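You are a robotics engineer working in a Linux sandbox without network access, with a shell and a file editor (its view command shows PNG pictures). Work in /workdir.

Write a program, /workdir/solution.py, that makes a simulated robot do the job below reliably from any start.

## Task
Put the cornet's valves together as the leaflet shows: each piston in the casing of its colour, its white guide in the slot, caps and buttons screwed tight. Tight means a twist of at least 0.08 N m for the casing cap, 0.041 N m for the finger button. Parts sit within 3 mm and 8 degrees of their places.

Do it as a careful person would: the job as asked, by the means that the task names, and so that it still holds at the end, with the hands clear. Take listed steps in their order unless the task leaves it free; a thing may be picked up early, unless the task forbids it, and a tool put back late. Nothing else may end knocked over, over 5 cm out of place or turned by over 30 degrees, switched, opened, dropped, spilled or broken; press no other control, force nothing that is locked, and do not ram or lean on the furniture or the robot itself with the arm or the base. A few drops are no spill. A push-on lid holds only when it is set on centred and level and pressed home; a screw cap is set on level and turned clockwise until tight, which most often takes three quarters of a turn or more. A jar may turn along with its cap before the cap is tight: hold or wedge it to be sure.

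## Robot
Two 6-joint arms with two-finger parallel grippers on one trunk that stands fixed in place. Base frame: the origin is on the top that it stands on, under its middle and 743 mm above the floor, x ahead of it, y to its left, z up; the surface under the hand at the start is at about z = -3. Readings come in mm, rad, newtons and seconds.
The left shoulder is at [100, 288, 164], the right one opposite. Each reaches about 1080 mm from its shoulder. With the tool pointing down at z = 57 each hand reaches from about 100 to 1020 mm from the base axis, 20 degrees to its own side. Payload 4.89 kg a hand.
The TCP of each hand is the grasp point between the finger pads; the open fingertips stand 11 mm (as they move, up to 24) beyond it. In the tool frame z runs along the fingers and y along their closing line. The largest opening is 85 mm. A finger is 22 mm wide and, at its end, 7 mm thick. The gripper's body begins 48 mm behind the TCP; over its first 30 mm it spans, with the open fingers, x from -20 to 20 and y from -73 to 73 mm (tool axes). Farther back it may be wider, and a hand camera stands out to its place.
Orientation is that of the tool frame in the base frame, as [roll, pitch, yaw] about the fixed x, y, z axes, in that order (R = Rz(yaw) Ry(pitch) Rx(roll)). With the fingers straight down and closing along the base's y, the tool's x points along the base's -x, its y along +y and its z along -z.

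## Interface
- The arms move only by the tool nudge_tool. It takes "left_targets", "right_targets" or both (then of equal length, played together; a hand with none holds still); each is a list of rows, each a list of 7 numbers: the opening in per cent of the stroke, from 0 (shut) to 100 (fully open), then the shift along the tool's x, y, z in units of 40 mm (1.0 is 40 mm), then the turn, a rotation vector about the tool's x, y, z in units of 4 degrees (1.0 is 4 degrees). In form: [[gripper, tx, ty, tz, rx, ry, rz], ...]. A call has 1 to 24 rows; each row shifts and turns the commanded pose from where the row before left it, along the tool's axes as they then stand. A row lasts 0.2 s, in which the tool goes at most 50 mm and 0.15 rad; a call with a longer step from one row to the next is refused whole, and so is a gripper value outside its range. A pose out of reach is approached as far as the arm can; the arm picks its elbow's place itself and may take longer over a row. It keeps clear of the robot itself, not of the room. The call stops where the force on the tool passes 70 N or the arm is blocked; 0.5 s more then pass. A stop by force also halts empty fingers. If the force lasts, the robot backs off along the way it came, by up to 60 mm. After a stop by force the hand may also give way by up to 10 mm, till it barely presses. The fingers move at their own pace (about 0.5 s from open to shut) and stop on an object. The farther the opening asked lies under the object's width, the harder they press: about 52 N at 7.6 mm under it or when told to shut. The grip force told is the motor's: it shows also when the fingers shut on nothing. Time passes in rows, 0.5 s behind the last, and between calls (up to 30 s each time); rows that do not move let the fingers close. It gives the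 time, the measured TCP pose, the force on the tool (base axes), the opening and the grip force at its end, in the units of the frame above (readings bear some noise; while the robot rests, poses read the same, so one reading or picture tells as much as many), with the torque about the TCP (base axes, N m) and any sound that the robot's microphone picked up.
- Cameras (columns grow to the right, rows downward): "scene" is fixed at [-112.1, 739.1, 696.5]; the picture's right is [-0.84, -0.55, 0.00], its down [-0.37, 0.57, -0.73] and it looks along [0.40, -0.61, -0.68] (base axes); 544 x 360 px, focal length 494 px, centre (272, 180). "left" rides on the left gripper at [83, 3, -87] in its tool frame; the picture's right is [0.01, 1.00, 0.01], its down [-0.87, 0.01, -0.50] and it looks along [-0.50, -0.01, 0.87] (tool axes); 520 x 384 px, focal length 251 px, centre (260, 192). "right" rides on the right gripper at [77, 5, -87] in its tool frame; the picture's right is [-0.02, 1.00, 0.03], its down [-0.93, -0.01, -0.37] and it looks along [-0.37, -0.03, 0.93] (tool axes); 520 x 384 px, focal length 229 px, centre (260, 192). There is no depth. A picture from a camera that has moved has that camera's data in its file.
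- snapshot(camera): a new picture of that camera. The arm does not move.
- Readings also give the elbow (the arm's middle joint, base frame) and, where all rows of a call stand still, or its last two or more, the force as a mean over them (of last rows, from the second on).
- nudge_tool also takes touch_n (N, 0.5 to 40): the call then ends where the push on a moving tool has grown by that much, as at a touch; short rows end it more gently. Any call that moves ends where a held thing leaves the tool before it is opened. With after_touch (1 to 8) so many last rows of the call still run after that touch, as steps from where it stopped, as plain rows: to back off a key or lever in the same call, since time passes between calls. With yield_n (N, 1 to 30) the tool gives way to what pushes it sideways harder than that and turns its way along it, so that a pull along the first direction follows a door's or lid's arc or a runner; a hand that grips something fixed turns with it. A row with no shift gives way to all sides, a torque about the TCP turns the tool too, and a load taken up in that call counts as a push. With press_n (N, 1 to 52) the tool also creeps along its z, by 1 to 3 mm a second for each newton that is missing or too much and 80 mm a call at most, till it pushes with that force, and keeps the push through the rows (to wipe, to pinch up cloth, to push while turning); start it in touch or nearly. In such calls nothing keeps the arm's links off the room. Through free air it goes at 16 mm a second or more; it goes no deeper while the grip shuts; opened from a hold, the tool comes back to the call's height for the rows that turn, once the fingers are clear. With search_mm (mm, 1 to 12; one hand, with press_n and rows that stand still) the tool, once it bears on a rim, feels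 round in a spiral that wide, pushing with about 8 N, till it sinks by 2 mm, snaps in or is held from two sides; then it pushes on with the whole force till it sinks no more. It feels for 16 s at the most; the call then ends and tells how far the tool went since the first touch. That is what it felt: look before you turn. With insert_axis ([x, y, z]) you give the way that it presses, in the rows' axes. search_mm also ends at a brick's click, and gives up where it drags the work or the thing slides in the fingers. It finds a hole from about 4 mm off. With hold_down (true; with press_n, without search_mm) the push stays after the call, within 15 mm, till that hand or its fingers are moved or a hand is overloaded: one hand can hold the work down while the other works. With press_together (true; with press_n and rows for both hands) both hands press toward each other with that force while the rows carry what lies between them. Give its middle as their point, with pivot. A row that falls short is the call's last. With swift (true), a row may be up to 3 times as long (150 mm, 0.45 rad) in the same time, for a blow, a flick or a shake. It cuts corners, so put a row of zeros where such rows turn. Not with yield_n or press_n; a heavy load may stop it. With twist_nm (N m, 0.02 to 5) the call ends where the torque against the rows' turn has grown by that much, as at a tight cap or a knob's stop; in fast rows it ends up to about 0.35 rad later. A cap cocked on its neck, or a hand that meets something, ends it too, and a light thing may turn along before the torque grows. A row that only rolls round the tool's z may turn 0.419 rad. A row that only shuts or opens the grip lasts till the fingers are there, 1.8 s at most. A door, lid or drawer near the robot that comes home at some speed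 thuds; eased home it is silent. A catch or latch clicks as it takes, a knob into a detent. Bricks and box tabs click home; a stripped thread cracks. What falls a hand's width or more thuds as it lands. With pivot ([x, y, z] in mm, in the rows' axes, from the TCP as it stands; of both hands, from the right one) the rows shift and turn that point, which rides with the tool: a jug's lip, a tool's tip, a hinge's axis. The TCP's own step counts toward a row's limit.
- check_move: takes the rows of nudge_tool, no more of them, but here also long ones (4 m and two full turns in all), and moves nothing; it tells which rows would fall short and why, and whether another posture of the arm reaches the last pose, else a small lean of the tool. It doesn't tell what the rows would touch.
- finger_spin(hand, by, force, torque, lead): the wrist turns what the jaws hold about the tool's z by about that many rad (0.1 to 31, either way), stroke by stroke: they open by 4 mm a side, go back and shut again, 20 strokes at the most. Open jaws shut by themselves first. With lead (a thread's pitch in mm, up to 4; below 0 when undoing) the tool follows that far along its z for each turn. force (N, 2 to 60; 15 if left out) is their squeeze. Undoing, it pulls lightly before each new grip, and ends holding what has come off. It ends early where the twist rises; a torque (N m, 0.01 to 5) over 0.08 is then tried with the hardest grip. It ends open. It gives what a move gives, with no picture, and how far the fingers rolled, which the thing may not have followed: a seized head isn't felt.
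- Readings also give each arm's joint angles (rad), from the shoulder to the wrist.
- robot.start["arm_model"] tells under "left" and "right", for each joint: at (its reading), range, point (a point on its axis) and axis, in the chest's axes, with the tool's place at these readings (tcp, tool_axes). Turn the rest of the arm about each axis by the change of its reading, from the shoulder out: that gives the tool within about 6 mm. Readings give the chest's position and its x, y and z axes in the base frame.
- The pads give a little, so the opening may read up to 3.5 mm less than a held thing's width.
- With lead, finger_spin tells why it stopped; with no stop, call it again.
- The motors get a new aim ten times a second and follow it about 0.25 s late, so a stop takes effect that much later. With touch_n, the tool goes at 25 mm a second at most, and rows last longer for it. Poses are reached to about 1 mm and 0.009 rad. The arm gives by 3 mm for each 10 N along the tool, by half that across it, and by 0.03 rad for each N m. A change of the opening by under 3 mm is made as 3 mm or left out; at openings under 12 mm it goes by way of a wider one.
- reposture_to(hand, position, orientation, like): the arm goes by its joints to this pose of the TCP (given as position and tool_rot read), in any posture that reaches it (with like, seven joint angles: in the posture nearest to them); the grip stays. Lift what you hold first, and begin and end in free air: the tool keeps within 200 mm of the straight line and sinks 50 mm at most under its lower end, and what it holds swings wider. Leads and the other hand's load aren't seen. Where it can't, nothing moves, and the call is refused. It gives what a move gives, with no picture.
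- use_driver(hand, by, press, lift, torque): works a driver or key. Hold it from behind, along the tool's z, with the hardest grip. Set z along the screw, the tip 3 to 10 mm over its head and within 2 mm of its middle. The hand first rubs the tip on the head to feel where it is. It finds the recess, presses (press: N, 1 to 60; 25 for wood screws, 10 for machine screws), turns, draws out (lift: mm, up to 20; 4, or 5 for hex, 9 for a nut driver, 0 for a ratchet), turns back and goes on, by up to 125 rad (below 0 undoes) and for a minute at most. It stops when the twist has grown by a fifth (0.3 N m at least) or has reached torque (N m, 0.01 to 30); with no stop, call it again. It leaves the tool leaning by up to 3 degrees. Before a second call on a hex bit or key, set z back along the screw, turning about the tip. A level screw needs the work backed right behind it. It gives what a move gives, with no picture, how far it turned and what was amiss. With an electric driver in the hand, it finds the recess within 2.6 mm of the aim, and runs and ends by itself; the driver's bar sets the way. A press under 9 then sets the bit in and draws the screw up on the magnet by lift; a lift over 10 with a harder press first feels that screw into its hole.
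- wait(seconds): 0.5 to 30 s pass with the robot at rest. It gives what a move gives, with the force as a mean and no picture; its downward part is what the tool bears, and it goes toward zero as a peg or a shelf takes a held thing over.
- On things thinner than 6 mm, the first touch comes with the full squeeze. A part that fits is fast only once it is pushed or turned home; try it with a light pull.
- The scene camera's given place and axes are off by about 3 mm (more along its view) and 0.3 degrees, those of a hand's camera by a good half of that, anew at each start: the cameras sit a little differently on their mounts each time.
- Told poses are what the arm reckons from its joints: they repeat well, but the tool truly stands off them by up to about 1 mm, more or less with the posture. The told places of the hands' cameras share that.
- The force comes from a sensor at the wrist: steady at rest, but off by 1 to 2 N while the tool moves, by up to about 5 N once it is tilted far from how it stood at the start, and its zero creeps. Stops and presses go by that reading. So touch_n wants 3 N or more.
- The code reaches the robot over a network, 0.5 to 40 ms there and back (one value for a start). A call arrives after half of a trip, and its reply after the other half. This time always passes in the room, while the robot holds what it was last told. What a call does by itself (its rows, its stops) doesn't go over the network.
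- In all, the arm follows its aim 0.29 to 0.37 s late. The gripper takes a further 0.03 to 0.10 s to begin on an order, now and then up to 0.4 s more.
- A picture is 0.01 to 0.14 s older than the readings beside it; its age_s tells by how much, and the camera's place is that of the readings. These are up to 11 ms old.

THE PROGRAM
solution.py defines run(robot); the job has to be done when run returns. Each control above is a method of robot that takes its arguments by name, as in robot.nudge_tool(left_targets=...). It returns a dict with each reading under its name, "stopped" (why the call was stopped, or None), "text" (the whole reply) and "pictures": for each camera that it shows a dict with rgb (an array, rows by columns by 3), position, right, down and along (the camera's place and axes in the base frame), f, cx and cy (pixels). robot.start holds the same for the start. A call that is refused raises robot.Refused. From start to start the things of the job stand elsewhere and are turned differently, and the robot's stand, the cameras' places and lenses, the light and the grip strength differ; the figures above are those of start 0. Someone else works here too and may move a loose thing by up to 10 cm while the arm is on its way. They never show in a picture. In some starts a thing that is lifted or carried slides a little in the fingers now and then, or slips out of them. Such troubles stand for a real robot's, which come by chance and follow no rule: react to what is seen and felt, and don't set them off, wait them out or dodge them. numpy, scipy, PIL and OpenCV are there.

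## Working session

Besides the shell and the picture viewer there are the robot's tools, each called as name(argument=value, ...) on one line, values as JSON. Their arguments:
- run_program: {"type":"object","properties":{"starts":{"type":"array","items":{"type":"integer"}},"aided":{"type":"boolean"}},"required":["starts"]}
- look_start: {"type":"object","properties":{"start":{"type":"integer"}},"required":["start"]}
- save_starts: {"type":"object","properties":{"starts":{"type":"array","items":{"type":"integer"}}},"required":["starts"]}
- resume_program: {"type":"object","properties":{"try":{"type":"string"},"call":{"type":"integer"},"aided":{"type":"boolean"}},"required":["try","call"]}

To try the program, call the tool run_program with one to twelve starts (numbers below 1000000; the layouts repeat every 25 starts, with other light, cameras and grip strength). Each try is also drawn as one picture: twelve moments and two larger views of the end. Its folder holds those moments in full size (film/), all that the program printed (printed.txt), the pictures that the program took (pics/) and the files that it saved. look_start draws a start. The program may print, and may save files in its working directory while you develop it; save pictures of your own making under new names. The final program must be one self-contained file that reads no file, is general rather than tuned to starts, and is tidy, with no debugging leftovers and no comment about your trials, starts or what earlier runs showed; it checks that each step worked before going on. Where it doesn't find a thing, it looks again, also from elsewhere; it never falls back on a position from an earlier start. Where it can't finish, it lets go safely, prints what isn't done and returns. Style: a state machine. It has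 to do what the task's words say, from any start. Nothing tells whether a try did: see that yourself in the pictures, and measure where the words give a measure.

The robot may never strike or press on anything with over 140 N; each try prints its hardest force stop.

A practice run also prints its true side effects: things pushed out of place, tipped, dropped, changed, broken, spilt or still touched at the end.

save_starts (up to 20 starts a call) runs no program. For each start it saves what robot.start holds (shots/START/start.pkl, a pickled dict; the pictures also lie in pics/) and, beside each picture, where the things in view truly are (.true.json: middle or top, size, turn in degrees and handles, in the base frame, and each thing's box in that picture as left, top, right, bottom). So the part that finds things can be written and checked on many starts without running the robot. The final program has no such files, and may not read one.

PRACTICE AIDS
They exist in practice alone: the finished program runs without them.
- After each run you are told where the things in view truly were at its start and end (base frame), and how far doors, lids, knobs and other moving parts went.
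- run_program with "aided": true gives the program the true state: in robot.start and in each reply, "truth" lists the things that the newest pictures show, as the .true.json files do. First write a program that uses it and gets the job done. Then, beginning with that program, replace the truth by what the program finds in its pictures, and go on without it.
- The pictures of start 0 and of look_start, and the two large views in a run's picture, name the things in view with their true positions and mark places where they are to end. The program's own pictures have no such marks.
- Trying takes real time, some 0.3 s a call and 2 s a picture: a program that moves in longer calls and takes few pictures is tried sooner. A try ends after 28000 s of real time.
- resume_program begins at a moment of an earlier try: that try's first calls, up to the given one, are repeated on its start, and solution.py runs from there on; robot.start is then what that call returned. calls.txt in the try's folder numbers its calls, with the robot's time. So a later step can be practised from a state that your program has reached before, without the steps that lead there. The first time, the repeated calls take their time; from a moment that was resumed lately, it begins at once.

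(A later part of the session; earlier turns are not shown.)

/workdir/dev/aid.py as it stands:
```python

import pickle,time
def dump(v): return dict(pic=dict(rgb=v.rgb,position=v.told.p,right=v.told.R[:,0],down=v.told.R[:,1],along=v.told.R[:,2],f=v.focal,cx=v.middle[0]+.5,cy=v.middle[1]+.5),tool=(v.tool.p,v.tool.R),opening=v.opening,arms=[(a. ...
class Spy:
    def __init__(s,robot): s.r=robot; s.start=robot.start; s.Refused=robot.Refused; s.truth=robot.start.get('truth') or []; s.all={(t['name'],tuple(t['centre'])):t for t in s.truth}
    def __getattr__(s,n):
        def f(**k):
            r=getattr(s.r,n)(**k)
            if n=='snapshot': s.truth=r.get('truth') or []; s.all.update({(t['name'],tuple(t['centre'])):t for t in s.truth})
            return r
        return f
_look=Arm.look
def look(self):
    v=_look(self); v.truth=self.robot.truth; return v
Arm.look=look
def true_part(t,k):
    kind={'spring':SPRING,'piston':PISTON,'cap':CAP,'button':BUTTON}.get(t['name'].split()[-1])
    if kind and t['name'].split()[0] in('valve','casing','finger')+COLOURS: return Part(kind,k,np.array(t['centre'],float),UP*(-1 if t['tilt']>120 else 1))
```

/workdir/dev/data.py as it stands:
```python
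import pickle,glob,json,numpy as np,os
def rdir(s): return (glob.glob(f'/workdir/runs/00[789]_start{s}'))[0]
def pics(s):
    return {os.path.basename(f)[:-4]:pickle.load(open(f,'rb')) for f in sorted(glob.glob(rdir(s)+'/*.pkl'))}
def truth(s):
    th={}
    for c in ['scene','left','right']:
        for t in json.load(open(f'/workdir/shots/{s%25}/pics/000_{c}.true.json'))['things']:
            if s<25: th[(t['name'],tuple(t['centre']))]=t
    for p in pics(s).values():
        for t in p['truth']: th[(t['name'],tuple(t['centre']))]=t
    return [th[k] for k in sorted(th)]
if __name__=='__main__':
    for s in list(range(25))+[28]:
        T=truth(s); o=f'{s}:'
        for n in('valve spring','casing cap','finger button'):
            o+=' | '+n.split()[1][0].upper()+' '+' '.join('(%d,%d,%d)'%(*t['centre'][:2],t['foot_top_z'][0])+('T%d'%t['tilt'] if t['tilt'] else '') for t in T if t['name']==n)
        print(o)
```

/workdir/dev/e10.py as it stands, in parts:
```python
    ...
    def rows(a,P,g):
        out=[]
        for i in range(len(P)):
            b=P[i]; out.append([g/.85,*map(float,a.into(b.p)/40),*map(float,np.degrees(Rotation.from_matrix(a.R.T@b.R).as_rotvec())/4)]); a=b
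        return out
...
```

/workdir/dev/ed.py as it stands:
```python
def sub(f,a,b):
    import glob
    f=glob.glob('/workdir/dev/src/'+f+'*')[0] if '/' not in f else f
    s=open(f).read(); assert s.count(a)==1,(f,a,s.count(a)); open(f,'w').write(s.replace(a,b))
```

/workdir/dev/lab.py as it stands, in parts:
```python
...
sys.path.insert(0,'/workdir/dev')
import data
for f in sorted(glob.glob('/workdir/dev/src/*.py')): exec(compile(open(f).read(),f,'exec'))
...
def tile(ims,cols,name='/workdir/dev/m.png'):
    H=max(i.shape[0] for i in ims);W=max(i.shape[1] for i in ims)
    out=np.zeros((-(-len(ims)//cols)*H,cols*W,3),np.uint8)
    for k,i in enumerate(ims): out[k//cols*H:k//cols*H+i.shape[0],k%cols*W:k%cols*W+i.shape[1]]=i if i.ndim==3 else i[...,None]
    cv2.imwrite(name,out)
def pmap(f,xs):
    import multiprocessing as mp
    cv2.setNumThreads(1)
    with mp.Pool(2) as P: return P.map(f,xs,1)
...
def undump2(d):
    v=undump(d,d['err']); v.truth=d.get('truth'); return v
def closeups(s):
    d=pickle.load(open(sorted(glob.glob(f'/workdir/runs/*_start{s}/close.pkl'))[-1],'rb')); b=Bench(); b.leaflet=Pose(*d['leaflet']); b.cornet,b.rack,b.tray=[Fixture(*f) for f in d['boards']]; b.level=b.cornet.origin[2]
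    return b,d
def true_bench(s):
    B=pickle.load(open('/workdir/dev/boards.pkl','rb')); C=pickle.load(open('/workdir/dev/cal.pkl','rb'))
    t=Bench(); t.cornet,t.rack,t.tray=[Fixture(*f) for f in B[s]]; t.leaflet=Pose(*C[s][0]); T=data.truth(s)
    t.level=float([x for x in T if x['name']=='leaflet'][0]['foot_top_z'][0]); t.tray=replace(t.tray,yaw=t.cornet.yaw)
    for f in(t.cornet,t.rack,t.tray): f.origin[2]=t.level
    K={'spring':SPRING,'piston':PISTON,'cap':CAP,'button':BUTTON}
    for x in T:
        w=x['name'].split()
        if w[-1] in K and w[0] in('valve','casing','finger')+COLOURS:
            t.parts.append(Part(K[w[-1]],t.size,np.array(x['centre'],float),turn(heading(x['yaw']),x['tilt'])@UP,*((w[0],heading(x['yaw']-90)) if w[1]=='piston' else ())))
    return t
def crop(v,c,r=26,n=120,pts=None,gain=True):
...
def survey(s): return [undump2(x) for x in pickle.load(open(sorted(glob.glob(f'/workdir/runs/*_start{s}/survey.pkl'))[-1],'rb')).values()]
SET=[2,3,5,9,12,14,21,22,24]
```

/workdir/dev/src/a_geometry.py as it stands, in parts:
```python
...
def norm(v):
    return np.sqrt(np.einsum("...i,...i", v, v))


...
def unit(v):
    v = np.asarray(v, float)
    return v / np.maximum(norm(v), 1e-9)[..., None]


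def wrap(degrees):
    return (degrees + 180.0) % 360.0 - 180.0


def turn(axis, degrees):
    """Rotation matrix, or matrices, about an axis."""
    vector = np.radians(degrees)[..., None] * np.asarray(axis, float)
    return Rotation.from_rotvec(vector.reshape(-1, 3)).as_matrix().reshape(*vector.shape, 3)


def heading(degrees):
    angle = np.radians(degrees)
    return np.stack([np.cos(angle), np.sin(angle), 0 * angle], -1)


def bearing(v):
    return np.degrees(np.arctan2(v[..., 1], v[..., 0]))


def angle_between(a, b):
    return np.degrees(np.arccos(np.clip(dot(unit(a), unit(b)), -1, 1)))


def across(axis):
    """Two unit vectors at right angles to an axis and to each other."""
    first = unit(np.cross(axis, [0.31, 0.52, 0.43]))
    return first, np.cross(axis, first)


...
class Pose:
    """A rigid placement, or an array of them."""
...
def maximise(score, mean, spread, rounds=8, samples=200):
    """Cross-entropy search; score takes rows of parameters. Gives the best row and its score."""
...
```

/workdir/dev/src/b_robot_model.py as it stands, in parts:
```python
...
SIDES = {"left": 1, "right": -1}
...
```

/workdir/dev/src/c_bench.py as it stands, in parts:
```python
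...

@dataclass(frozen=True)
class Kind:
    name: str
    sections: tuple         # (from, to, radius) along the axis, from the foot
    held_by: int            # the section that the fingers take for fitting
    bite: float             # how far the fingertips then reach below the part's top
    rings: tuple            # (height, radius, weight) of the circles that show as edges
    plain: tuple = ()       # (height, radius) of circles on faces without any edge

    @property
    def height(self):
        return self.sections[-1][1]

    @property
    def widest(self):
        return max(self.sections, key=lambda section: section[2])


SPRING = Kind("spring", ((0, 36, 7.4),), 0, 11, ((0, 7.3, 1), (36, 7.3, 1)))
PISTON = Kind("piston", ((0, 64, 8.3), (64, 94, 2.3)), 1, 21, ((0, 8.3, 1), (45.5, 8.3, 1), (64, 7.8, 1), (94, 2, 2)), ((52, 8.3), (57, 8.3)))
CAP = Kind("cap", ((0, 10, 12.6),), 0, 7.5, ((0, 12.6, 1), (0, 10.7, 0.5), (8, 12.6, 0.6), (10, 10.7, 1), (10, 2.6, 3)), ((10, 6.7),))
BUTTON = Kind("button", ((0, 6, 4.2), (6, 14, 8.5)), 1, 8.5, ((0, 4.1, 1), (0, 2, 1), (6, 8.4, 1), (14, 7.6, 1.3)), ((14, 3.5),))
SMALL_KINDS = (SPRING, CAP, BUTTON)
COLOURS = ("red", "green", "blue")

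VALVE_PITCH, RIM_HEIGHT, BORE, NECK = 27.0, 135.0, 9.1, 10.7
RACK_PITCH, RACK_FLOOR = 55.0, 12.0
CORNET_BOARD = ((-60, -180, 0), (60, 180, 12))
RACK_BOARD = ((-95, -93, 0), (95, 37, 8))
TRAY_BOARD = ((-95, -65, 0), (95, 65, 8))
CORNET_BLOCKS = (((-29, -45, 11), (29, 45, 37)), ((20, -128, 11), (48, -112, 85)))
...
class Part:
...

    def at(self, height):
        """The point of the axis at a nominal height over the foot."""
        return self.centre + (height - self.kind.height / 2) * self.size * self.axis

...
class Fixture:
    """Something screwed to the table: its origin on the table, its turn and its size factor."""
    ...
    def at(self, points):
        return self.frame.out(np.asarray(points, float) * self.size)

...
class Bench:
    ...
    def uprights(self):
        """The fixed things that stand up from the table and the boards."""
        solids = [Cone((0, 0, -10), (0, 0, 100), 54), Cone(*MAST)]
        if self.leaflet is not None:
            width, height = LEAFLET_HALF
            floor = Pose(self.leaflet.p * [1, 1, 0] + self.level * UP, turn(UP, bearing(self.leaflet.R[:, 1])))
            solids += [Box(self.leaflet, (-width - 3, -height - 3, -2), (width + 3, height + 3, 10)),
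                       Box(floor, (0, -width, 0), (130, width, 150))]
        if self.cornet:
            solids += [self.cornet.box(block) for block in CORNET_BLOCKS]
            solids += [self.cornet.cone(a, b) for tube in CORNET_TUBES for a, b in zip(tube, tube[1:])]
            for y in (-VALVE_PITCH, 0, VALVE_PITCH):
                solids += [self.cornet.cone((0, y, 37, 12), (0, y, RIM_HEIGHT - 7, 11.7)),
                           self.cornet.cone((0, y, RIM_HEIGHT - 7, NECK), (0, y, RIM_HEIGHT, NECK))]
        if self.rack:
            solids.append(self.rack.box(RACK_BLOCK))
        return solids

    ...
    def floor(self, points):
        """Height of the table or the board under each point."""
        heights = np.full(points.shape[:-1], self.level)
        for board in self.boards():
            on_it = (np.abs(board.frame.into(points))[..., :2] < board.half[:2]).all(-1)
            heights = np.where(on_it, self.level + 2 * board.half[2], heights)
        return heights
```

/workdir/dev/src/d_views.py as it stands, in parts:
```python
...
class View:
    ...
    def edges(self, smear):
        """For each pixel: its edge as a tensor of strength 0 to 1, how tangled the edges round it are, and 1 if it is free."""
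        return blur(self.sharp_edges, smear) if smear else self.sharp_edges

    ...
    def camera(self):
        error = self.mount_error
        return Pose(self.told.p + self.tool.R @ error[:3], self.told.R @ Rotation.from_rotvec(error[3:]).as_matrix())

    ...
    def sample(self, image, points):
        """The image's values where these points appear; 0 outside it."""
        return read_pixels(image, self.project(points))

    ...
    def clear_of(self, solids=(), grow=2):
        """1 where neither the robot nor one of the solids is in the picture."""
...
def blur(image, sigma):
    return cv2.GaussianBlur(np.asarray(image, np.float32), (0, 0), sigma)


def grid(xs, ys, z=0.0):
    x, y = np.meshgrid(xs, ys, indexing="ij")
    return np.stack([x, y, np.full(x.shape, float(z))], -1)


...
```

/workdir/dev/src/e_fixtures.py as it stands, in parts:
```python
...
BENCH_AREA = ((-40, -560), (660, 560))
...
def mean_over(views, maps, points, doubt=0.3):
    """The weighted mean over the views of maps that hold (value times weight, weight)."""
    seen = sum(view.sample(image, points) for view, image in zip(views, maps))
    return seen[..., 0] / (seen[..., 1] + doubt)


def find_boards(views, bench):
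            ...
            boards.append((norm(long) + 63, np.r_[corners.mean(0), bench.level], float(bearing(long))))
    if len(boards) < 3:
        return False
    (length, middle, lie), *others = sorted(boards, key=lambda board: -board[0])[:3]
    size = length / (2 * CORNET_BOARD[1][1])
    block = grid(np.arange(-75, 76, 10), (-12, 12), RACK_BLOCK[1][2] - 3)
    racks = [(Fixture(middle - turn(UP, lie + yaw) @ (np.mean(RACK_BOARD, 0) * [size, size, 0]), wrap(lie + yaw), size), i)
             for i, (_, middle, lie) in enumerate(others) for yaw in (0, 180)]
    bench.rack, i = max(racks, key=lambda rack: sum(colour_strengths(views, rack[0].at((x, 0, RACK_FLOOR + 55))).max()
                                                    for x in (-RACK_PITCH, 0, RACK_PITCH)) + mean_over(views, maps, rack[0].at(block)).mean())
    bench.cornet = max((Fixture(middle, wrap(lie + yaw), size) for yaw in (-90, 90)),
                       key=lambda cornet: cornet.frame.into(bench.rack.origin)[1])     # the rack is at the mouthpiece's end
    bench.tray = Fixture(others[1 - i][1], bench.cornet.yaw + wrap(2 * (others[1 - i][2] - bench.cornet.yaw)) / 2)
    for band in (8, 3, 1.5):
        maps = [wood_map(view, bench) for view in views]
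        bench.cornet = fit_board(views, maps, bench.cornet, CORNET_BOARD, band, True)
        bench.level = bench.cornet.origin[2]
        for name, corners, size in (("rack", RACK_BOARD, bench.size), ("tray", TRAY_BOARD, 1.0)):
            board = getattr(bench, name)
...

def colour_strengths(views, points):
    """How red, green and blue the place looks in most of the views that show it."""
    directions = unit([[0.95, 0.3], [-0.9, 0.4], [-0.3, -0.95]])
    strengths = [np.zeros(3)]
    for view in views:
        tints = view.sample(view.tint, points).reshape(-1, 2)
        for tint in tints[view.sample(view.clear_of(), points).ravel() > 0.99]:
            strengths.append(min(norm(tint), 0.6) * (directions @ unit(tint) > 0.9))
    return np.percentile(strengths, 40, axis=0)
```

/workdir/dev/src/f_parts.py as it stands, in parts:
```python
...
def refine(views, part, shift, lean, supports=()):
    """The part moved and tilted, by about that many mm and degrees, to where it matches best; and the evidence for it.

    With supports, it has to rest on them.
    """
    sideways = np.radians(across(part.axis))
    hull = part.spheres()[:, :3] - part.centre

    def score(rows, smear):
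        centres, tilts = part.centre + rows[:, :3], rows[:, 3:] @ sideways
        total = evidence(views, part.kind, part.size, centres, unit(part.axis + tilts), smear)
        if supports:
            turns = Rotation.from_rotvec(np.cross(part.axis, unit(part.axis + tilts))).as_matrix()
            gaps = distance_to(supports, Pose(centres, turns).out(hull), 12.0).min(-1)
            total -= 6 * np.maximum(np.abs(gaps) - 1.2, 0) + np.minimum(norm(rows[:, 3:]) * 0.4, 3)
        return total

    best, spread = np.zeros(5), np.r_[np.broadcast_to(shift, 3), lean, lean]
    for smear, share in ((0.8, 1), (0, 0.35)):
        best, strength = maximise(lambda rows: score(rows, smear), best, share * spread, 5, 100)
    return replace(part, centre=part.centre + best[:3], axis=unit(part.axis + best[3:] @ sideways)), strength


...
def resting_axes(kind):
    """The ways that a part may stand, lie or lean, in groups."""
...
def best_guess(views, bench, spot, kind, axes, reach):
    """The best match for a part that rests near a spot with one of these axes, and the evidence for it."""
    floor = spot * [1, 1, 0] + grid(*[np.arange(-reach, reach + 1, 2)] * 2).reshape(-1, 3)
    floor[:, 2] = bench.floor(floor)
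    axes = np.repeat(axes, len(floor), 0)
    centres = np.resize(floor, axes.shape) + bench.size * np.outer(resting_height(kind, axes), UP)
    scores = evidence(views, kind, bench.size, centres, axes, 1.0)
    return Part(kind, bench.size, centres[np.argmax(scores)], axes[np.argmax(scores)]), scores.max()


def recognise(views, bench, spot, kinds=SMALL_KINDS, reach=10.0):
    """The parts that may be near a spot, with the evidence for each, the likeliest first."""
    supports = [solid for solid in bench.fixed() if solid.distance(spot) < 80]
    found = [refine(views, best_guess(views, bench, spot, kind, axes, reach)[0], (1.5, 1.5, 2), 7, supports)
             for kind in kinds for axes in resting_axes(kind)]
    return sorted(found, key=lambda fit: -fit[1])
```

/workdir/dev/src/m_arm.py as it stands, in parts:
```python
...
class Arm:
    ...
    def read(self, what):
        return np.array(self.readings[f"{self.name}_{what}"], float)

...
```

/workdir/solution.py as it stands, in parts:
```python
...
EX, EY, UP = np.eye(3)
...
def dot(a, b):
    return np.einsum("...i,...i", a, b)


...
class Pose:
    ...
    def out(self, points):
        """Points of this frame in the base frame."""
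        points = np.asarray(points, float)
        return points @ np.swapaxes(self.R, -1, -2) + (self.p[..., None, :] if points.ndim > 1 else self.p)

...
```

View /workdir/start0/pics/000_scene.png

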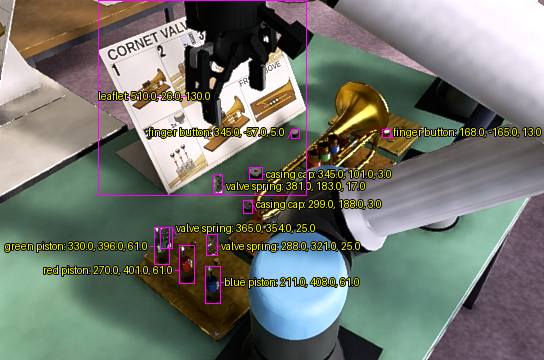

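```bash
cd /workdir && export OMP_NUM_THREADS=1 && cat > dev/t.py <<'E'
exec(open('dev/lab.py').read())
ims=[]
for s in (2,9,21,24):
    b,d=closeups(s); V=survey(s)
    sheet=b.leaflet.out(grid(np.arange(210,-210,-.7),np.arange(148,-148,-.7)).transpose(1,0,2))
    num=0;den=0
    for v in V:
        w=v.sample(v.clear_of(),sheet)*np.maximum(dot(unit(sheet-v.camera.p),b.leaflet.R[:,2]),0)**6/norm(sheet-v.camera.p)**6
        num=num+v.sample(v.rgb.astype(np.float32),sheet)*w[...,None]; den=den+w
    ims.append((num/np.maximum(den,1e-30)[...,None]).astype(np.uint8)[...,::-1])
tile(ims,2)
E
python3 dev/t.py
```

```text
(no output)
```

View /workdir/dev/m.png

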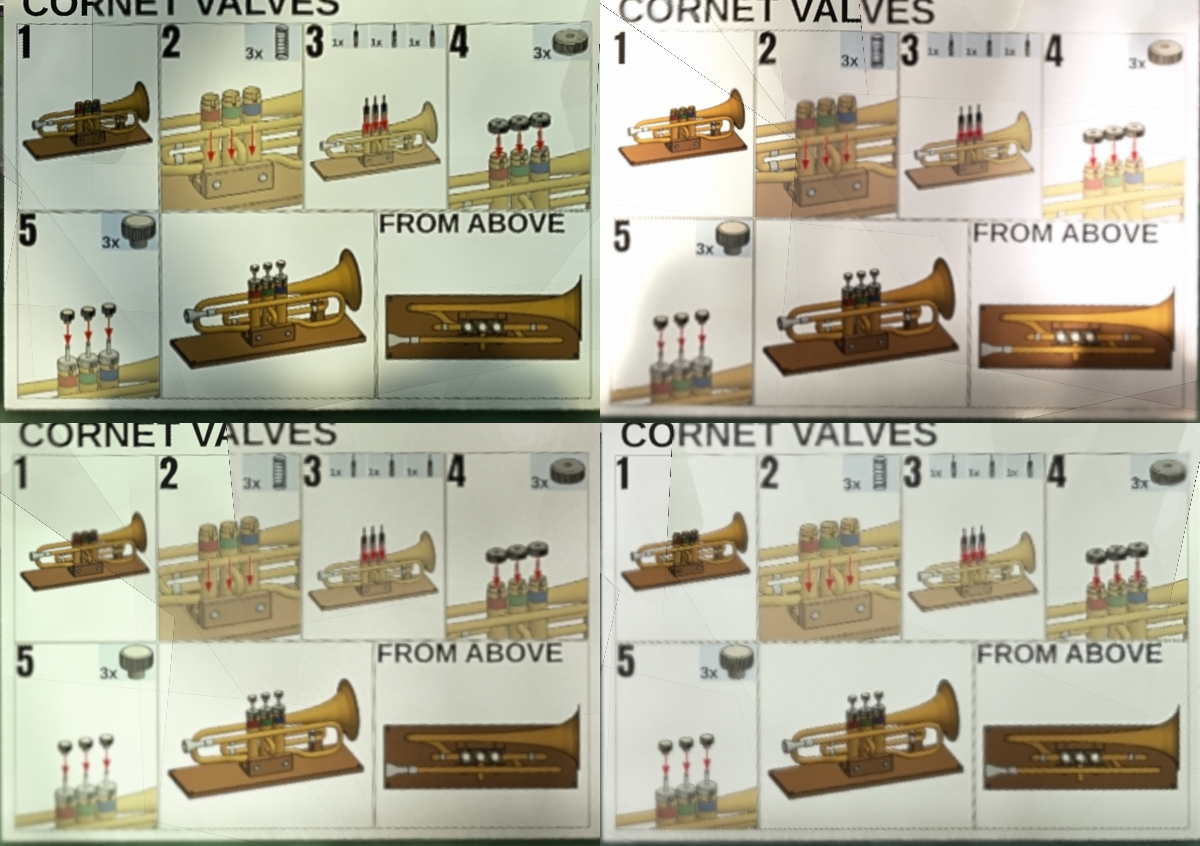

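```bash
cd /workdir && export OMP_NUM_THREADS=1 && python3 - <<'E'
import sys; sys.path.insert(0,'dev')
from ed import sub
sub('c_','27.0, 135.0, 9.1','27.0, 133.5, 9.1')
s=open('dev/src/e_fixtures.py').read()
i=s.index('def colour_strengths')
s=s[:i]+'''def fit_rims(views, cornet):
    """The cornet as placed by the bright rims of its casings, and how well they match, up to 1."""
    ways, middles = heading(np.arange(-160, 161, 10)), grid(0, CASING_PLACES).reshape(-1, 1, 3)

    def score(rows):
        frames, total = Pose(rows[:, :3], turn(UP, rows[:, 3])), 0
        rings = [frames.out((middles + radius * ways).reshape(-1, 3) * rows[:, 4, None, None])
                 for radius in (BORE - width, (BORE + NECK) / 2, NECK + width)]
        for view, shade in zip(views, shades):
            inside, rim, outside = (view.sample(shade, ring) for ring in rings)
            total += (np.tanh(2 * (rim - inside)) + np.tanh(2 * (rim - outside))).mean(1) / 2
        return total / len(views) - 0.02 * (rows[:, 3] - cornet.yaw) ** 2

    best = np.r_[cornet.at(RIM_HEIGHT * UP), cornet.yaw, cornet.size]
    for width, share in ((1.5, 1), (0.6, 0.25)):
        shades = [blur(view.shade, 0.8 * width) for view in views]
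        best, match = maximise(score, best, share * np.array([2, 2, 3, 0.5, 0.015]), 10)
    return Fixture(best[:3] - RIM_HEIGHT * best[4] * UP, best[3], best[4]), match


def colour_strengths(views, middle, radius, axis=UP):
    """How red, green and blue a band round this axis looks, each from 0 to 1."""
    directions = unit([[0.95, 0.3], [-0.9, 0.4], [-0.3, -0.95]])
    ways = heading(np.arange(0, 360, 10))[:, :2] @ np.array(across(axis))
    tints = [np.zeros((1, 2))]
    for view in views:
        sight = view.camera.p - middle
        points = middle + radius * ways[ways @ unit(sight - dot(sight, axis) * axis) > 0.7] + np.outer((-3, 0, 3), axis)[:, None]
        tints.append(view.sample(view.tint, points)[view.sample(view.clear_of(), points) > 0.99])
    tints = np.concatenate(tints)
    return np.mean(np.minimum(norm(tints) / 0.4, 1)[:, None] * (unit(tints) @ directions.T > 0.9), 0)
'''
s=s.replace("colour_strengths(views, rack[0].at((x, 0, RACK_FLOOR + 55))).max()","colour_strengths(views, rack[0].at((x, 0, RACK_FLOOR + 55)), 4).max()")
open('dev/src/e_fixtures.py','w').write(s)
sub('c_','''VALVE_PITCH, RIM_HEIGHT, BORE, NECK = 27.0, 133.5, 9.1, 10.7''','''CASING_PLACES, RIM_HEIGHT, BORE, NECK = (27.0, 0.0, -27.0), 133.5, 9.1, 10.7''')
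sub('c_','for y in (-VALVE_PITCH, 0, VALVE_PITCH):','for y in CASING_PLACES:')
E
cat > dev/t.py <<'E'
exec(open('dev/lab.py').read())
def med(views,middle,radius,axis=UP):
    ways = heading(np.arange(0, 360, 10)); tints=[]
    for view in views:
        sight = view.camera.p - middle
        points = middle + radius * ways[ways @ unit(sight - dot(sight, axis) * axis) > 0.7] + np.outer((-3, 0, 3), axis)[:, None]
        tints.append(view.sample(view.tint, points)[view.sample(view.clear_of(), points) > 0.99])
    t=np.median(np.concatenate(tints),0); return '%.2f@%d'%(norm(t),bearing(t))
def one(s):
    b,d=closeups(s); o='%d '%s
    for h in SIDES:
        V=[undump2(x) for x in d['casings'][h]]; c,m=fit_rims(V,b.cornet)
        o+=' | %.2f dz%.1f k%.3f '%(m,c.origin[2]-true_bench(s).level,c.size-b.cornet.size)+' '.join(med(V,c.at((0,y,RIM_HEIGHT-20)),11.7*c.size)+str((10*colour_strengths(V,c.at((0,y,RIM_HEIGHT-20)),11.7*c.size)).astype(int)) for y in CASING_PLACES)
    o+='\n    '
    for t,vs in d['parts']:
        if 'piston' in t['name']:
            V=[undump2(x) for x in vs]; p=Part(PISTON,c.size,np.array(t['centre'],float)); o+=' '+t['name'][0]+med(V,p.at(52),8.3*c.size)+str((10*colour_strengths(V,p.at(52),8.3*c.size)).astype(int))
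    print(o)
pmap(one,SET)
E
python3 dev/t.py
```

```text
2  | 0.50 dz-0.2 k0.001 0.94@34[8 0 0] 0.31@138[0 5 0] 0.38@-105[0 0 6] | 0.47 dz0.1 k0.001 0.96@33[8 0 0] 0.32@130[0 4 0] 0.40@-107[0 0 6]
     r0.88@43[3 0 0] g0.42@137[0 7 0] b0.17@-108[0 0 5]
5  | 0.51 dz0.3 k0.005 1.13@49[1 0 0] 0.36@141[0 5 0] 0.59@-101[0 0 6] | 0.49 dz-1.5 k0.015 0.81@42[6 0 0] 0.37@149[0 5 0] 0.56@-104[0 0 7]
     r1.02@44[1 0 0] g0.41@142[0 5 0] b0.62@-110[0 0 8]
12  | 0.51 dz-0.0 k-0.003 0.95@40[6 0 0] 0.20@123[0 3 0] 0.43@-101[0 0 6] | 0.51 dz-0.2 k-0.000 0.95@43[3 0 0] 0.25@113[0 4 0] 0.37@-105[0 0 6]
     r0.69@31[9 0 0] g0.31@134[0 5 0] b0.45@-108[0 0 8]
21  | 0.42 dz0.2 k-0.001 0.84@35[7 0 0] 0.32@117[0 3 0] 0.42@-107[0 0 6] | 0.48 dz0.5 k-0.005 1.01@38[7 0 0] 0.36@128[0 3 0] 0.51@-103[0 0 6]
     r0.90@40[6 0 0] g0.48@139[0 7 0] b0.47@-118[0 0 8]
24  | 0.40 dz0.3 k-0.004 1.05@41[6 0 0] 0.28@120[0 3 0] 0.56@-103[0 0 6] | 0.52 dz0.0 k-0.003 1.06@47[1 0 0] 0.30@134[0 4 0] 0.57@-107[0 0 7]
     r0.82@29[9 0 0] g0.41@144[0 8 0] b0.57@-117[0 0 9]
3  | 0.52 dz0.1 k0.003 0.95@43[5 0 0] 0.30@134[0 4 0] 0.47@-109[0 0 6] | 0.47 dz0.3 k0.001 0.91@35[7 0 0] 0.26@131[0 2 0] 0.46@-111[0 0 6]
     r0.95@43[1 0 0] g0.55@122[0 2 0] b0.53@-111[0 0 9]
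9  | 0.47 dz0.7 k-0.011 0.96@26[8 0 0] 0.50@120[0 2 0] 0.48@-109[0 0 6] | 0.39 dz0.3 k-0.010 0.97@26[8 0 0] 0.44@117[0 1 0] 0.48@-104[0 0 6]
     r1.05@29[9 0 0] g0.61@122[0 3 0] b0.28@-99[0 0 5]
14  | 0.58 dz-0.2 k0.002 0.97@28[8 0 0] 0.39@133[0 4 0] 0.62@-110[0 0 7] | 0.52 dz-0.5 k0.001 0.90@35[7 0 0] 0.31@132[0 4 0] 0.57@-102[0 0 7]
     r0.70@30[8 0 0] g0.42@144[0 8 0] b0.37@-104[0 0 7]
22  | 0.62 dz0.3 k-0.008 1.21@46[2 0 0] 0.32@120[0 3 0] 0.46@-102[0 0 7] | 0.52 dz-0.6 k-0.004 1.16@38[6 0 0] 0.29@107[0 2 0] 0.52@-101[0 0 6]
     r0.84@45[1 0 0] g0.41@144[0 7 0] b0.28@-103[0 0 5]
```

```bash
cd /workdir && export OMP_NUM_THREADS=1 && cat dev/t_boards.py && python3 - <<'E'
import sys; sys.path.insert(0,'dev')
from ed import sub
s=open('dev/src/e_fixtures.py').read()
i=s.index('def colour_strengths')
s=s[:i]+'''def tint_of(views, middle, radius, axis=UP):
    """The tint of a band round this axis."""
    ways = heading(np.arange(0, 360, 10))[:, :2] @ np.array(across(axis))
    tints = [np.zeros((1, 2))]
    for view in views:
        sight = view.camera.p - middle
        points = middle + radius * ways[ways @ unit(sight - dot(sight, axis) * axis) > 0.7] + np.outer((-3, 0, 3), axis)[:, None]
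        tints.append(view.sample(view.tint, points)[view.sample(view.clear_of(), points) > 0.99])
    return np.median(np.concatenate(tints), 0)


def name_colours(tints):
    """The colours, all different, that suit these tints best."""
    return max(itertools.permutations(HUES, len(tints)), key=lambda names: sum(heading(HUES[name])[:2] @ unit(tint) for name, tint in zip(names, tints)))
'''
a=s.index("    bench.rack, i = max("); b=s.index("    bench.cornet = max(")
s=s[:a]+'''    bench.rack, i = max(racks, key=lambda rack: mean_over(views, maps, rack[0].at(block)).mean() + 3 * norm(
        np.std([tint_of(views, rack[0].at((x, 0, RACK_FLOOR + 55)), 4) for x in RACK_PLACES], 0)))
'''+s[b:]
open('dev/src/e_fixtures.py','w').write(s)
sub('c_','COLOURS = ("red", "green", "blue")','HUES = {"red": 35, "green": 135, "blue": -108}')
sub('c_','RACK_PITCH, RACK_FLOOR = 55.0, 12.0','RACK_PLACES, RACK_FLOOR = (-55.0, 0.0, 55.0), 12.0')
sub('c_','(-RACK_PITCH, 0, RACK_PITCH)','RACK_PLACES')
E
python3 dev/t_boards.py 2>&1 | cut -c1-200
```

```text
exec(open('dev/lab.py').read())
def one(s):
    V,b=calibrated(s); t0=time.time(); T=data.truth(s)
    if not find_boards(list(V.values()),b): print(s,'none'); return
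    P=sorted([t for t in T if 'piston' in t['name']],key=lambda t:t['centre'][0]); c=np.array([t['centre'] for t in P]); k=norm(c[2]-c[0])/110
    z0=min(t['foot_top_z'][0] for t in T if t['name'] in('casing cap','finger button','valve spring'))
    print(s,'k %.3f/%.3f'%(b.size,k),'z %.1f/%d'%(b.level,z0),(b.rack.origin-c.mean(0))[:2].round(1),'yaw %.1f %.1f %.1f'%(b.cornet.yaw,b.rack.yaw,wrap(2*b.tray.yaw)/2),b.cornet.frame.into(b.rack.origin)[:2].round(),b.cornet.frame.into(b.tray.origin)[:2].round(),round(time.time()-t0,1))
    return s,[(f.origin,f.yaw,f.size) for f in(b.cornet,b.rack,b.tray)]
r=pmap(one,list(range(25))+[28]); pickle.dump(dict(filter(None,r)),open('dev/boards.pkl','wb'))
1 k 1.083/1.086 z -8.7/-6 [1.1 0.5] yaw -4.6 -4.5 -4.0 [ 41. 311.] [  42. -292.] 1.8
4 k 0.985/0.992 z -1.9/-2 [0.6 0.4] yaw 1.9 1.9 1.9 [ 39. 307.] [  40. -290.] 1.7
6 k 0.959/0.957 z -10.1/-10 [ 0.1 -1.7] yaw -5.4 -5.5 -5.4 [ 39. 306.] [  40. -289.] 1.7
8 k 0.930/0.933 z -9.2/-10 [ 0.7 -0.7] yaw 5.3 5.3 5.4 [ 39. 307.] [  39. -289.] 1.7
11 k 1.064/1.069 z -2.1/-2 [1.  0.2] yaw -6.5 -6.5 -6.5 [ 41. 310.] [  42. -290.] 1.8
16 k 1.033/1.033 z 0.5/0 [ 2.6 -0.8] yaw -6.1 -6.0 -5.9 [ 41. 310.] [  41. -286.] 1.3
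18 k 0.999/1.001 z -0.6/-8 [-0.3 -0.2] yaw -3.8 -3.7 -4.0 [ 39. 306.] [  39. -290.] 1.3
20 k 0.926/0.933 z -3.8/-10 [ 0.8 -0.9] yaw -6.0 -6.1 -6.2 [ 39. 305.] [  38. -290.] 1.2
28 k 1.057/1.077 z 1.6/-7 [ 1.2 -2.2] yaw -4.8 -4.4 -4.3 [ 37. 310.] [  41. -290.] 1.3
0 k 1.092/1.087 z -3.1/-3 [ 0.8 -0.5] yaw -6.7 -6.5 -6.6 [ 40. 309.] [  42. -291.] 1.8
5 k 1.058/1.074 z -7.0/-10 [ 0.1 -2. ] yaw 2.7 2.7 3.0 [ 40. 309.] [  41. -290.] 1.7
7 k 0.956/0.965 z -4.6/-5 [1.1 0.1] yaw 1.8 1.6 1.7 [ 40. 307.] [  39. -289.] 1.7
10 k 1.064/1.066 z -8.4/-8 [0.5 0.1] yaw 3.2 3.2 3.1 [ 42. 309.] [  41. -290.] 1.8
13 k 0.985/1.001 z -2.1/-7 [ 1.5 -2.9] yaw -3.2 -2.7 -3.4 [ 38. 306.] [  40. -290.] 1.3
15 k 0.911/0.931 z -7.9/-10 [ 1.5 -0.4] yaw 5.0 4.6 4.4 [ 40. 304.] [  38. -289.] 1.3
17 k 1.048/1.063 z 4.9/0 [ 1.7 -1.4] yaw 6.4 6.5 6.7 [ 40. 308.] [  42. -289.] 1.3
19 k 1.058/1.082 z -6.9/-8 [-0.7 -0.6] yaw -0.5 -0.4 -0.2 [ 40. 307.] [  44. -289.] 1.2
23 k 0.968/0.985 z -1.0/-8 [ 0.1 -2. ] yaw -4.3 -4.7 -4.5 [ 40. 306.] [  38. -289.] 1.3
multiprocessing.pool.RemoteTraceback: 
"""
Traceback (most recent call last):
  File "/workdir/dev/t_boards.py", line 3, in one
    V,b=calibrated(s); t0=time.time(); T=data.truth(s)
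        ~~~~~~~~~~^^^
  File "<string>", line 31, in calibrated
KeyError: 'l0'
"""

The above exception was the direct cause of the following exception:

Traceback (most recent call last):
  File "/workdir/dev/t_boards.py", line 9, in <module>
    r=pmap(one,list(range(25))+[28]); pickle.dump(dict(filter(None,r)),open('dev/boards.pkl','wb'))
  File "<string>", line 22, in pmap
KeyError: 'l0'
```

```bash
cd /workdir && export OMP_NUM_THREADS=1 && cat >> dev/src/f_parts.py <<'E'


def guide_profile(views, piston):
    """For the ways round a piston: how much whiter it is there than on both sides, and how squarely it is seen."""
    ways = heading(np.arange(360))[:, :2] @ np.array(across(piston.axis))
    points = np.array([piston.at(height) + GUIDE_RADIUS * piston.size * ways for height in GUIDE_HEIGHTS])
    contrasts, facings = [], []
    for view in views:
        white = ndimage.uniform_filter1d(view.sample(np.log(view.rgb.min(-1) + np.float32(12)), points).mean(0), 17, mode="wrap")
        sides = np.array([np.roll(white, 21), np.roll(white, -21)])
        contrasts.append(white - (sides.max(0) + sides.mean(0)) / 2)
        sight = view.camera.p - piston.centre
        facings.append(ways @ unit(sight - dot(sight, piston.axis) * piston.axis) * view.sample(view.clear_of(), points[0]))
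    weights = np.maximum(np.array(facings) - 0.45, 0) ** 2
    return ways, np.sum(weights * contrasts, 0) / (weights.sum(0) + 0.02), np.max(facings, 0)
E
python3 - <<'E'
import sys; sys.path.insert(0,'dev')
from ed import sub
sub('c_','RACK_PLACES, RACK_FLOOR =','GUIDE_RADIUS, GUIDE_HEIGHTS = 10.2, (58.5, 60.0, 61.5, 63.0)\nRACK_PLACES, RACK_FLOOR =')
E
cat > dev/t.py <<'E'
exec(open('dev/lab.py').read())
def one(s):
    b,d=closeups(s); o='%d '%s; ims=[]
    V=[undump2(x) for x in d['casings']['left']]; c,m=fit_rims(V,b.cornet); rack=Fixture(np.r_[b.rack.origin[:2],c.origin[2]],b.rack.yaw,c.size)
    for t,vs in d['parts']:
        if 'piston' in t['name']:
            V=[undump2(x) for x in vs]; p=Part(PISTON,c.size,min((rack.at((x,0,RACK_FLOOR+47)) for x in RACK_PLACES),key=lambda x:norm(x-t['centre'])))
            p,sc=refine(V,p,(2,2,1),0); W,C,F=guide_profile(V,p); i=C.argmax(); j=np.where(angle_between(W,W[i])>30,C,-9).argmax()
            o+=' | %d %s g%.2f/%.2f f%.2f minf%.2f err%.0f'%(sc,(p.centre-t['centre']).round(1),C[i],C[j],F[i],F.min(),wrap(bearing(W[i])-t['yaw']+90))
            if abs(wrap(bearing(W[i])-t['yaw']+90))>4 or C[i]<.4: ims+=[crop(v,p.at(60),22,150,pts=p.at(60)+10.2*c.size*np.array([W[i],heading(t['yaw']-90)])) for v in V[:4]]
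    print(o); return ims
tile(sum(pmap(one,SET),[])[:40],8)
E
python3 dev/t.py
```

```text
2  | 44 [ 0.7  0.5 -0.4] g1.37/0.26 f0.94 minf0.13 err-2 | 59 [ 0.5 -1.1 -0.3] g1.07/0.13 f0.79 minf0.15 err4 | 54 [ 0.2  0.  -0.1] g0.84/0.21 f0.98 minf0.50 err-2
5  | 37 [ 0.3 -0.9  0.8] g1.54/0.16 f0.99 minf0.33 err-3 | 32 [-0.2 -1.7 -0.3] g0.19/0.15 f0.99 minf0.14 err-20 | 45 [ 0.4 -1.   0.7] g1.09/0.24 f0.94 minf0.59 err-1
12  | 16 [-0.2  0.5  0.4] g1.02/0.20 f1.00 minf-0.00 err-1 | 29 [-0.1 -0.8 -0. ] g1.86/0.18 f1.00 minf0.13 err2 | 29 [0.6 0.6 0.1] g1.28/0.31 f0.95 minf0.49 err0
22  | 37 [ 0.7  0.3 -0.7] g1.79/0.28 f1.00 minf0.00 err-2 | 45 [ 0.  -0.8  0.1] g0.05/0.04 f0.97 minf0.01 err114 | 44 [ 1.4  0.1 -0.5] g1.73/0.35 f0.99 minf0.00 err-2
3  | 25 [ 1.   0.6 -0.2] g0.78/0.22 f1.00 minf-0.00 err-1 | 33 [ 1.1 -0.8  0.2] g0.25/0.10 f0.98 minf-0.00 err50 | 46 [0.7 0.1 0.2] g0.52/0.48 f0.70 minf0.04 err3
9  | 40 [0.4 0.3 0.6] g1.09/0.03 f0.98 minf0.34 err-3 | 38 [ 0.6 -1.   0.6] g1.73/0.15 f0.91 minf0.58 err2 | 15 [ 0.5 -0.6  1.6] g0.16/0.09 f0.68 minf0.00 err8
14  | 35 [0.8 0.6 0.5] g1.34/0.18 f0.99 minf0.01 err-2 | 45 [ 0.2 -1.5  0.3] g1.45/0.14 f0.76 minf0.41 err3 | 38 [1.2 0.3 0.3] g1.25/0.24 f0.99 minf-0.00 err0
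21  | 40 [ 1.1  0.7 -0.2] g1.24/0.20 f0.98 minf0.42 err-1 | 47 [ 1.1 -0.8 -0.7] g0.28/0.11 f0.67 minf0.24 err21 | 47 [0.5 0.7 0.2] g1.04/0.19 f0.96 minf0.49 err-2
24  | 38 [ 1.1  0.1 -0.7] g1.18/0.21 f0.90 minf-0.00 err0 | 13 [ 0.  -1.5  0.4] g0.06/0.03 f0.87 minf-0.00 err91 | 41 [ 0.2 -1.   0.1] g0.74/0.17 f0.76 minf-0.12 err0
```

View /workdir/dev/m.png

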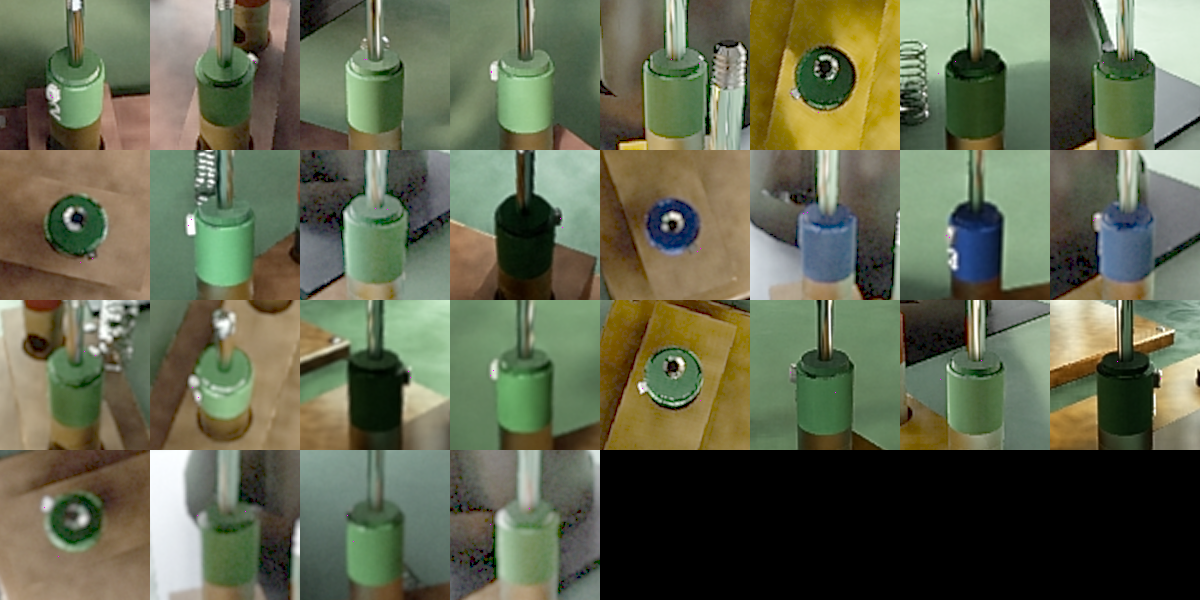

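```bash
cd /workdir && export OMP_NUM_THREADS=1 && python3 - <<'E'
import sys; sys.path.insert(0,'dev')
from ed import sub
s=open('dev/src/c_bench.py').read()
a=s.index('@dataclass(frozen=True)\nclass Kind'); b=s.index('HUES =')
s=s[:a]+'''@dataclass(frozen=True)
class Kind:
    name: str
    sections: tuple         # (from, to, radius) along the axis, from the foot; the fingers take the last
    bite: float             # how far the fingertips then reach below the part's top
    entry: float            # height of the foot over the casing's rim where it meets the valve
    seat: float             # and where it comes to rest
    rings: tuple            # (height, radius, weight) of the circles that show as edges
    plain: tuple = ()       # (height, radius) of circles on faces without any edge
    chance: float = 0.0     # the evidence for it that clutter gives
    twist: float = 0.0      # N m that count as tight

    @property
    def height(self):
        return self.sections[-1][1]


STEM_TOP = 25.9
SPRING = Kind("spring", ((0, 36, 7.4),), bite=11, entry=0, seat=STEM_TOP - 130,
              rings=((0, 7.3, 1), (36, 7.3, 1)), chance=8)
PISTON = Kind("piston", ((0, 64, 8.3), (64, 94, 2.3)), bite=21, entry=0, seat=STEM_TOP - 94,
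              rings=((0, 8.3, 1), (45.5, 8.3, 1), (64, 7.8, 1), (94, 2, 2)), plain=((52, 8.3), (57, 8.3)))
CAP = Kind("cap", ((0, 10, 12.6),), bite=7.5, entry=STEM_TOP, seat=-5,
           rings=((0, 12.6, 1), (0, 10.7, 0.5), (8, 12.6, 0.6), (10, 10.7, 1), (10, 2.6, 3)), plain=((10, 6.7),),
           chance=12, twist=0.08)
BUTTON = Kind("button", ((0, 6, 4.2), (6, 14, 8.5)), bite=8.5, entry=STEM_TOP, seat=STEM_TOP - 3.6,
              rings=((0, 4.1, 1), (0, 2, 1), (6, 8.4, 1), (14, 7.6, 1.3)), plain=((14, 3.5),), twist=0.041)
ORDER = (SPRING, PISTON, CAP, BUTTON)
SMALL_KINDS = (SPRING, CAP, BUTTON)
'''+s[b:]
open('dev/src/c_bench.py','w').write(s)
sub('c_','''points

    def at(self, height):''','''points
    strength: float = math.inf                          # how strongly the pictures speak for it
    examined: bool = False

    def at(self, height):''')
sub('c_','''    @property
    def tilt(self):''','''    @property
    def width(self):
        return 2 * self.kind.sections[-1][2] * self.size

    @property
    def tilt(self):''')
sub('f_','    return total / len(views)\n','    return total / len(views) - kind.chance / (1 + smear)\n')
sub('f_','''to where it matches best; and the evidence for it.

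    With supports, it has to rest on them.
    """''','''to where it matches best and rests on the supports."""''')
sub('f_','axis=unit(part.axis + best[3:] @ sideways)), strength','axis=unit(part.axis + best[3:] @ sideways), strength=strength)')
sub('f_','with one of these axes, and the evidence for it."""','with one of these axes."""')
sub('f_','axes[np.argmax(scores)]), scores.max()','axes[np.argmax(scores)], strength=scores.max())')
sub('f_','''"""The parts that may be near a spot, with the evidence for each, the likeliest first."""''','''"""The likeliest part near a spot."""''')
sub('f_','kind, axes, reach)[0], (1.5','kind, axes, reach), (1.5')
sub('f_','''    return sorted(found, key=lambda fit: -fit[1])
''','''    return strongest(found)


def strongest(parts):
    return max(parts, key=lambda part: part.strength)


def spot_parts(views, bench, spots, wanted, most):
    """Rough guesses at the small parts on the wanted spots of a grid. They lie where the edges are tangled."""
    clears = [view.clear_of(bench.uprights()) for view in views]
    maps = [np.dstack([view.edges(1.5)[..., 3] * clear, clear]) for view, clear in zip(views, clears)]
    tangle = np.max([mean_over(views, maps, spots + height * UP, 1.0) for height in (6, 12, 20)], 0)
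    peaks = (tangle == ndimage.maximum_filter(tangle, 7)) & (tangle > 0.05) & wanted
    guesses = []
    for spot in spots[peaks][np.argsort(-tangle[peaks])][:most]:
        showing = [view for view, clear in zip(views, clears) if view.sample(clear, spot + 8 * UP) > 0.9]
        nearest = sorted(showing, key=lambda view: norm(view.camera.p - spot))[:8]
        if len(nearest) > 1:
            guesses.append(strongest(best_guess(nearest, bench, spot, kind, axes, 10 if len(axes) == 1 else 6)
                                     for kind in SMALL_KINDS for axes in resting_axes(kind)))
    return [guess for guess in guesses
            if guess is strongest(other for other in guesses if norm((other.centre - guess.centre)[:2]) < 17)]
''')
sub('f_','''        sight = view.camera.p - piston.centre
        facings.append(ways @ unit(sight - dot(sight, piston.axis) * piston.axis) * view.sample(view.clear_of(), points[0]))''','''        sight = unit(view.camera.p - points.mean((0, 1)))
        facings.append(ways @ sight / max(norm(np.cross(sight, piston.axis)), 0.55) * view.sample(view.clear_of(), points[0]))''')
E
cat > dev/t_det.py <<'E'
exec(open('dev/lab.py').read())
def one(s):
    b,d=closeups(s); b.level=true_bench(s).level; V=survey(s); g=grid(*(np.arange(low, high, 3) for low, high in zip(*BENCH_AREA))); g[...,2]=b.floor(g); t0=time.time()
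    R=sorted(spot_parts(V,b,g,True,60),key=lambda p:-p.strength); T=[t for t in d['truth'] if 'piston' not in t['name']]; o=''
    for i,p in enumerate(R):
        t=[t for t in T if norm((p.centre-t['centre'])[:2])<12]
        if t: o+=' [%d]%s%s>%s%d/%d'%(i,t[0]['name'].split()[1][0],t[0]['tilt'] or '',p.kind.name[0],p.tilt,p.strength); T.remove(t[0])
        elif i<16: o+=' %s%d/%d'%(p.kind.name[0],p.tilt,p.strength)
    print(s,o,len(T),'%.1f'%(time.time()-t0))
pmap(one,SET)
E
python3 dev/t_det.py
```

```text
multiprocessing.pool.RemoteTraceback: 
"""
Traceback (most recent call last):
  File "/workdir/dev/t_det.py", line 3, in one
    b,d=closeups(s); b.level=true_bench(s).level; V=survey(s); g=grid(*(np.arange(low, high, 3) for low, high in zip(*BENCH_AREA))); g[...,2]=b.floor(g); t0=time.time()
                             ~~~~~~~~~~^^^
  File "<string>", line 46, in true_bench
NameError: name 'COLOURS' is not defined
"""

The above exception was the direct cause of the following exception:

Traceback (most recent call last):
  File "/workdir/dev/t_det.py", line 10, in <module>
    pmap(one,SET)
    ~~~~^^^^^^^^^
  File "<string>", line 22, in pmap
NameError: name 'COLOURS' is not defined
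```

```bash
cd /workdir && export OMP_NUM_THREADS=1 && sed -i 's/+COLOURS/+tuple(HUES)/' dev/lab.py dev/aid.py && python3 dev/t_det.py
```

```text
(no output)
```

```bash
cd /workdir && export OMP_NUM_THREADS=1 && sed -i 's/^import data$/import data; sys.stdout.reconfigure(line_buffering=True)/' dev/lab.py && time python3 dev/t_det.py
```

```text
2  [0]c>c0/55 [1]c>c0/52 [2]c>c0/41 [3]b>b0/38 [4]s>s0/37 [5]s>s0/36 [6]b>b0/30 [7]s>s0/28 [8]b90>b90/17 c90/5 b180/4 b180/4 b180/3 b0/3 c90/3 b24/3 0 11.3
3  [0]c>c0/48 [1]c>c0/42 [2]c>c0/39 [3]s>s0/39 [4]s>s0/39 [5]s>s0/32 [6]b>b0/28 s90/12 [8]b90>b90/11 [9]b90>s0/11 b0/4 b180/4 s90/3 s0/3 s90/2 b180/1 0 11.4
9  [0]c>c0/52 [1]b>b24/43 [2]s>s0/40 [3]b>b0/39 [4]s>s0/34 [5]c>c0/30 [6]s>s0/27 [7]c>c180/18 s0/9 b180/9 s90/7 [11]b90>b155/6 b180/6 s90/6 c90/5 s0/4 0 12.2
5  [0]b>b0/42 [1]c>c0/40 [2]s>s0/35 [3]s>s0/32 [4]c>c0/30 [5]b180>b180/25 [6]s>s0/25 [7]b>b0/25 [8]c25>c24/24 s0/4 c90/4 b180/4 b180/4 b180/3 s90/0 s90/0 0 12.6
14  [0]c>c0/45 [1]c>c0/43 [2]s>s0/39 [3]b>b0/37 [4]s>s0/31 [5]s>s0/29 [6]b>b0/27 [7]b180>b180/21 s90/7 s90/6 b180/3 b180/2 s90/1 s0/1 b180/1 s0/0 [24]c24>b0/-1 0 10.0
12  [0]c>c0/47 [1]c>c0/46 [2]c>c0/44 [3]b>b0/38 [4]s>s0/36 [5]s>s0/33 [6]s>s0/26 [7]b180>b180/24 c90/11 b180/2 s90/1 b155/1 b24/0 b155/0 b180/0 b180/0 1 11.3
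21  [0]c>c0/62 [1]c>c0/48 [2]b>b0/39 [3]s>s0/37 [4]c>c0/35 [5]s>s0/29 [6]s>s0/20 s90/17 [8]b180>b155/8 b180/3 b155/3 b180/2 b0/1 b180/1 b180/1 [15]b>s90/0 0 11.0
22  [0]c>c0/56 [1]b>b0/43 [2]s>s0/40 [3]b>b0/39 [4]s>s0/33 [5]c25>c24/32 [6]c>c180/32 [7]b>b0/25 [8]s>s0/23 c90/9 c90/6 b155/4 b180/3 b24/3 b90/3 b180/2 0 11.1
24  [0]c>c0/46 [1]b>b0/40 [2]c>c0/40 [3]b>b0/39 [4]s>s0/32 [5]s>s0/25 [6]s90>s90/15 b180/7 s0/6 b180/5 b155/4 [11]b>b155/4 b0/4 b180/3 b180/3 s90/2 [18]c27>s90/1 0 11.9
real	0m57.827s
user	1m42.359s
sys	0m1.255s
```

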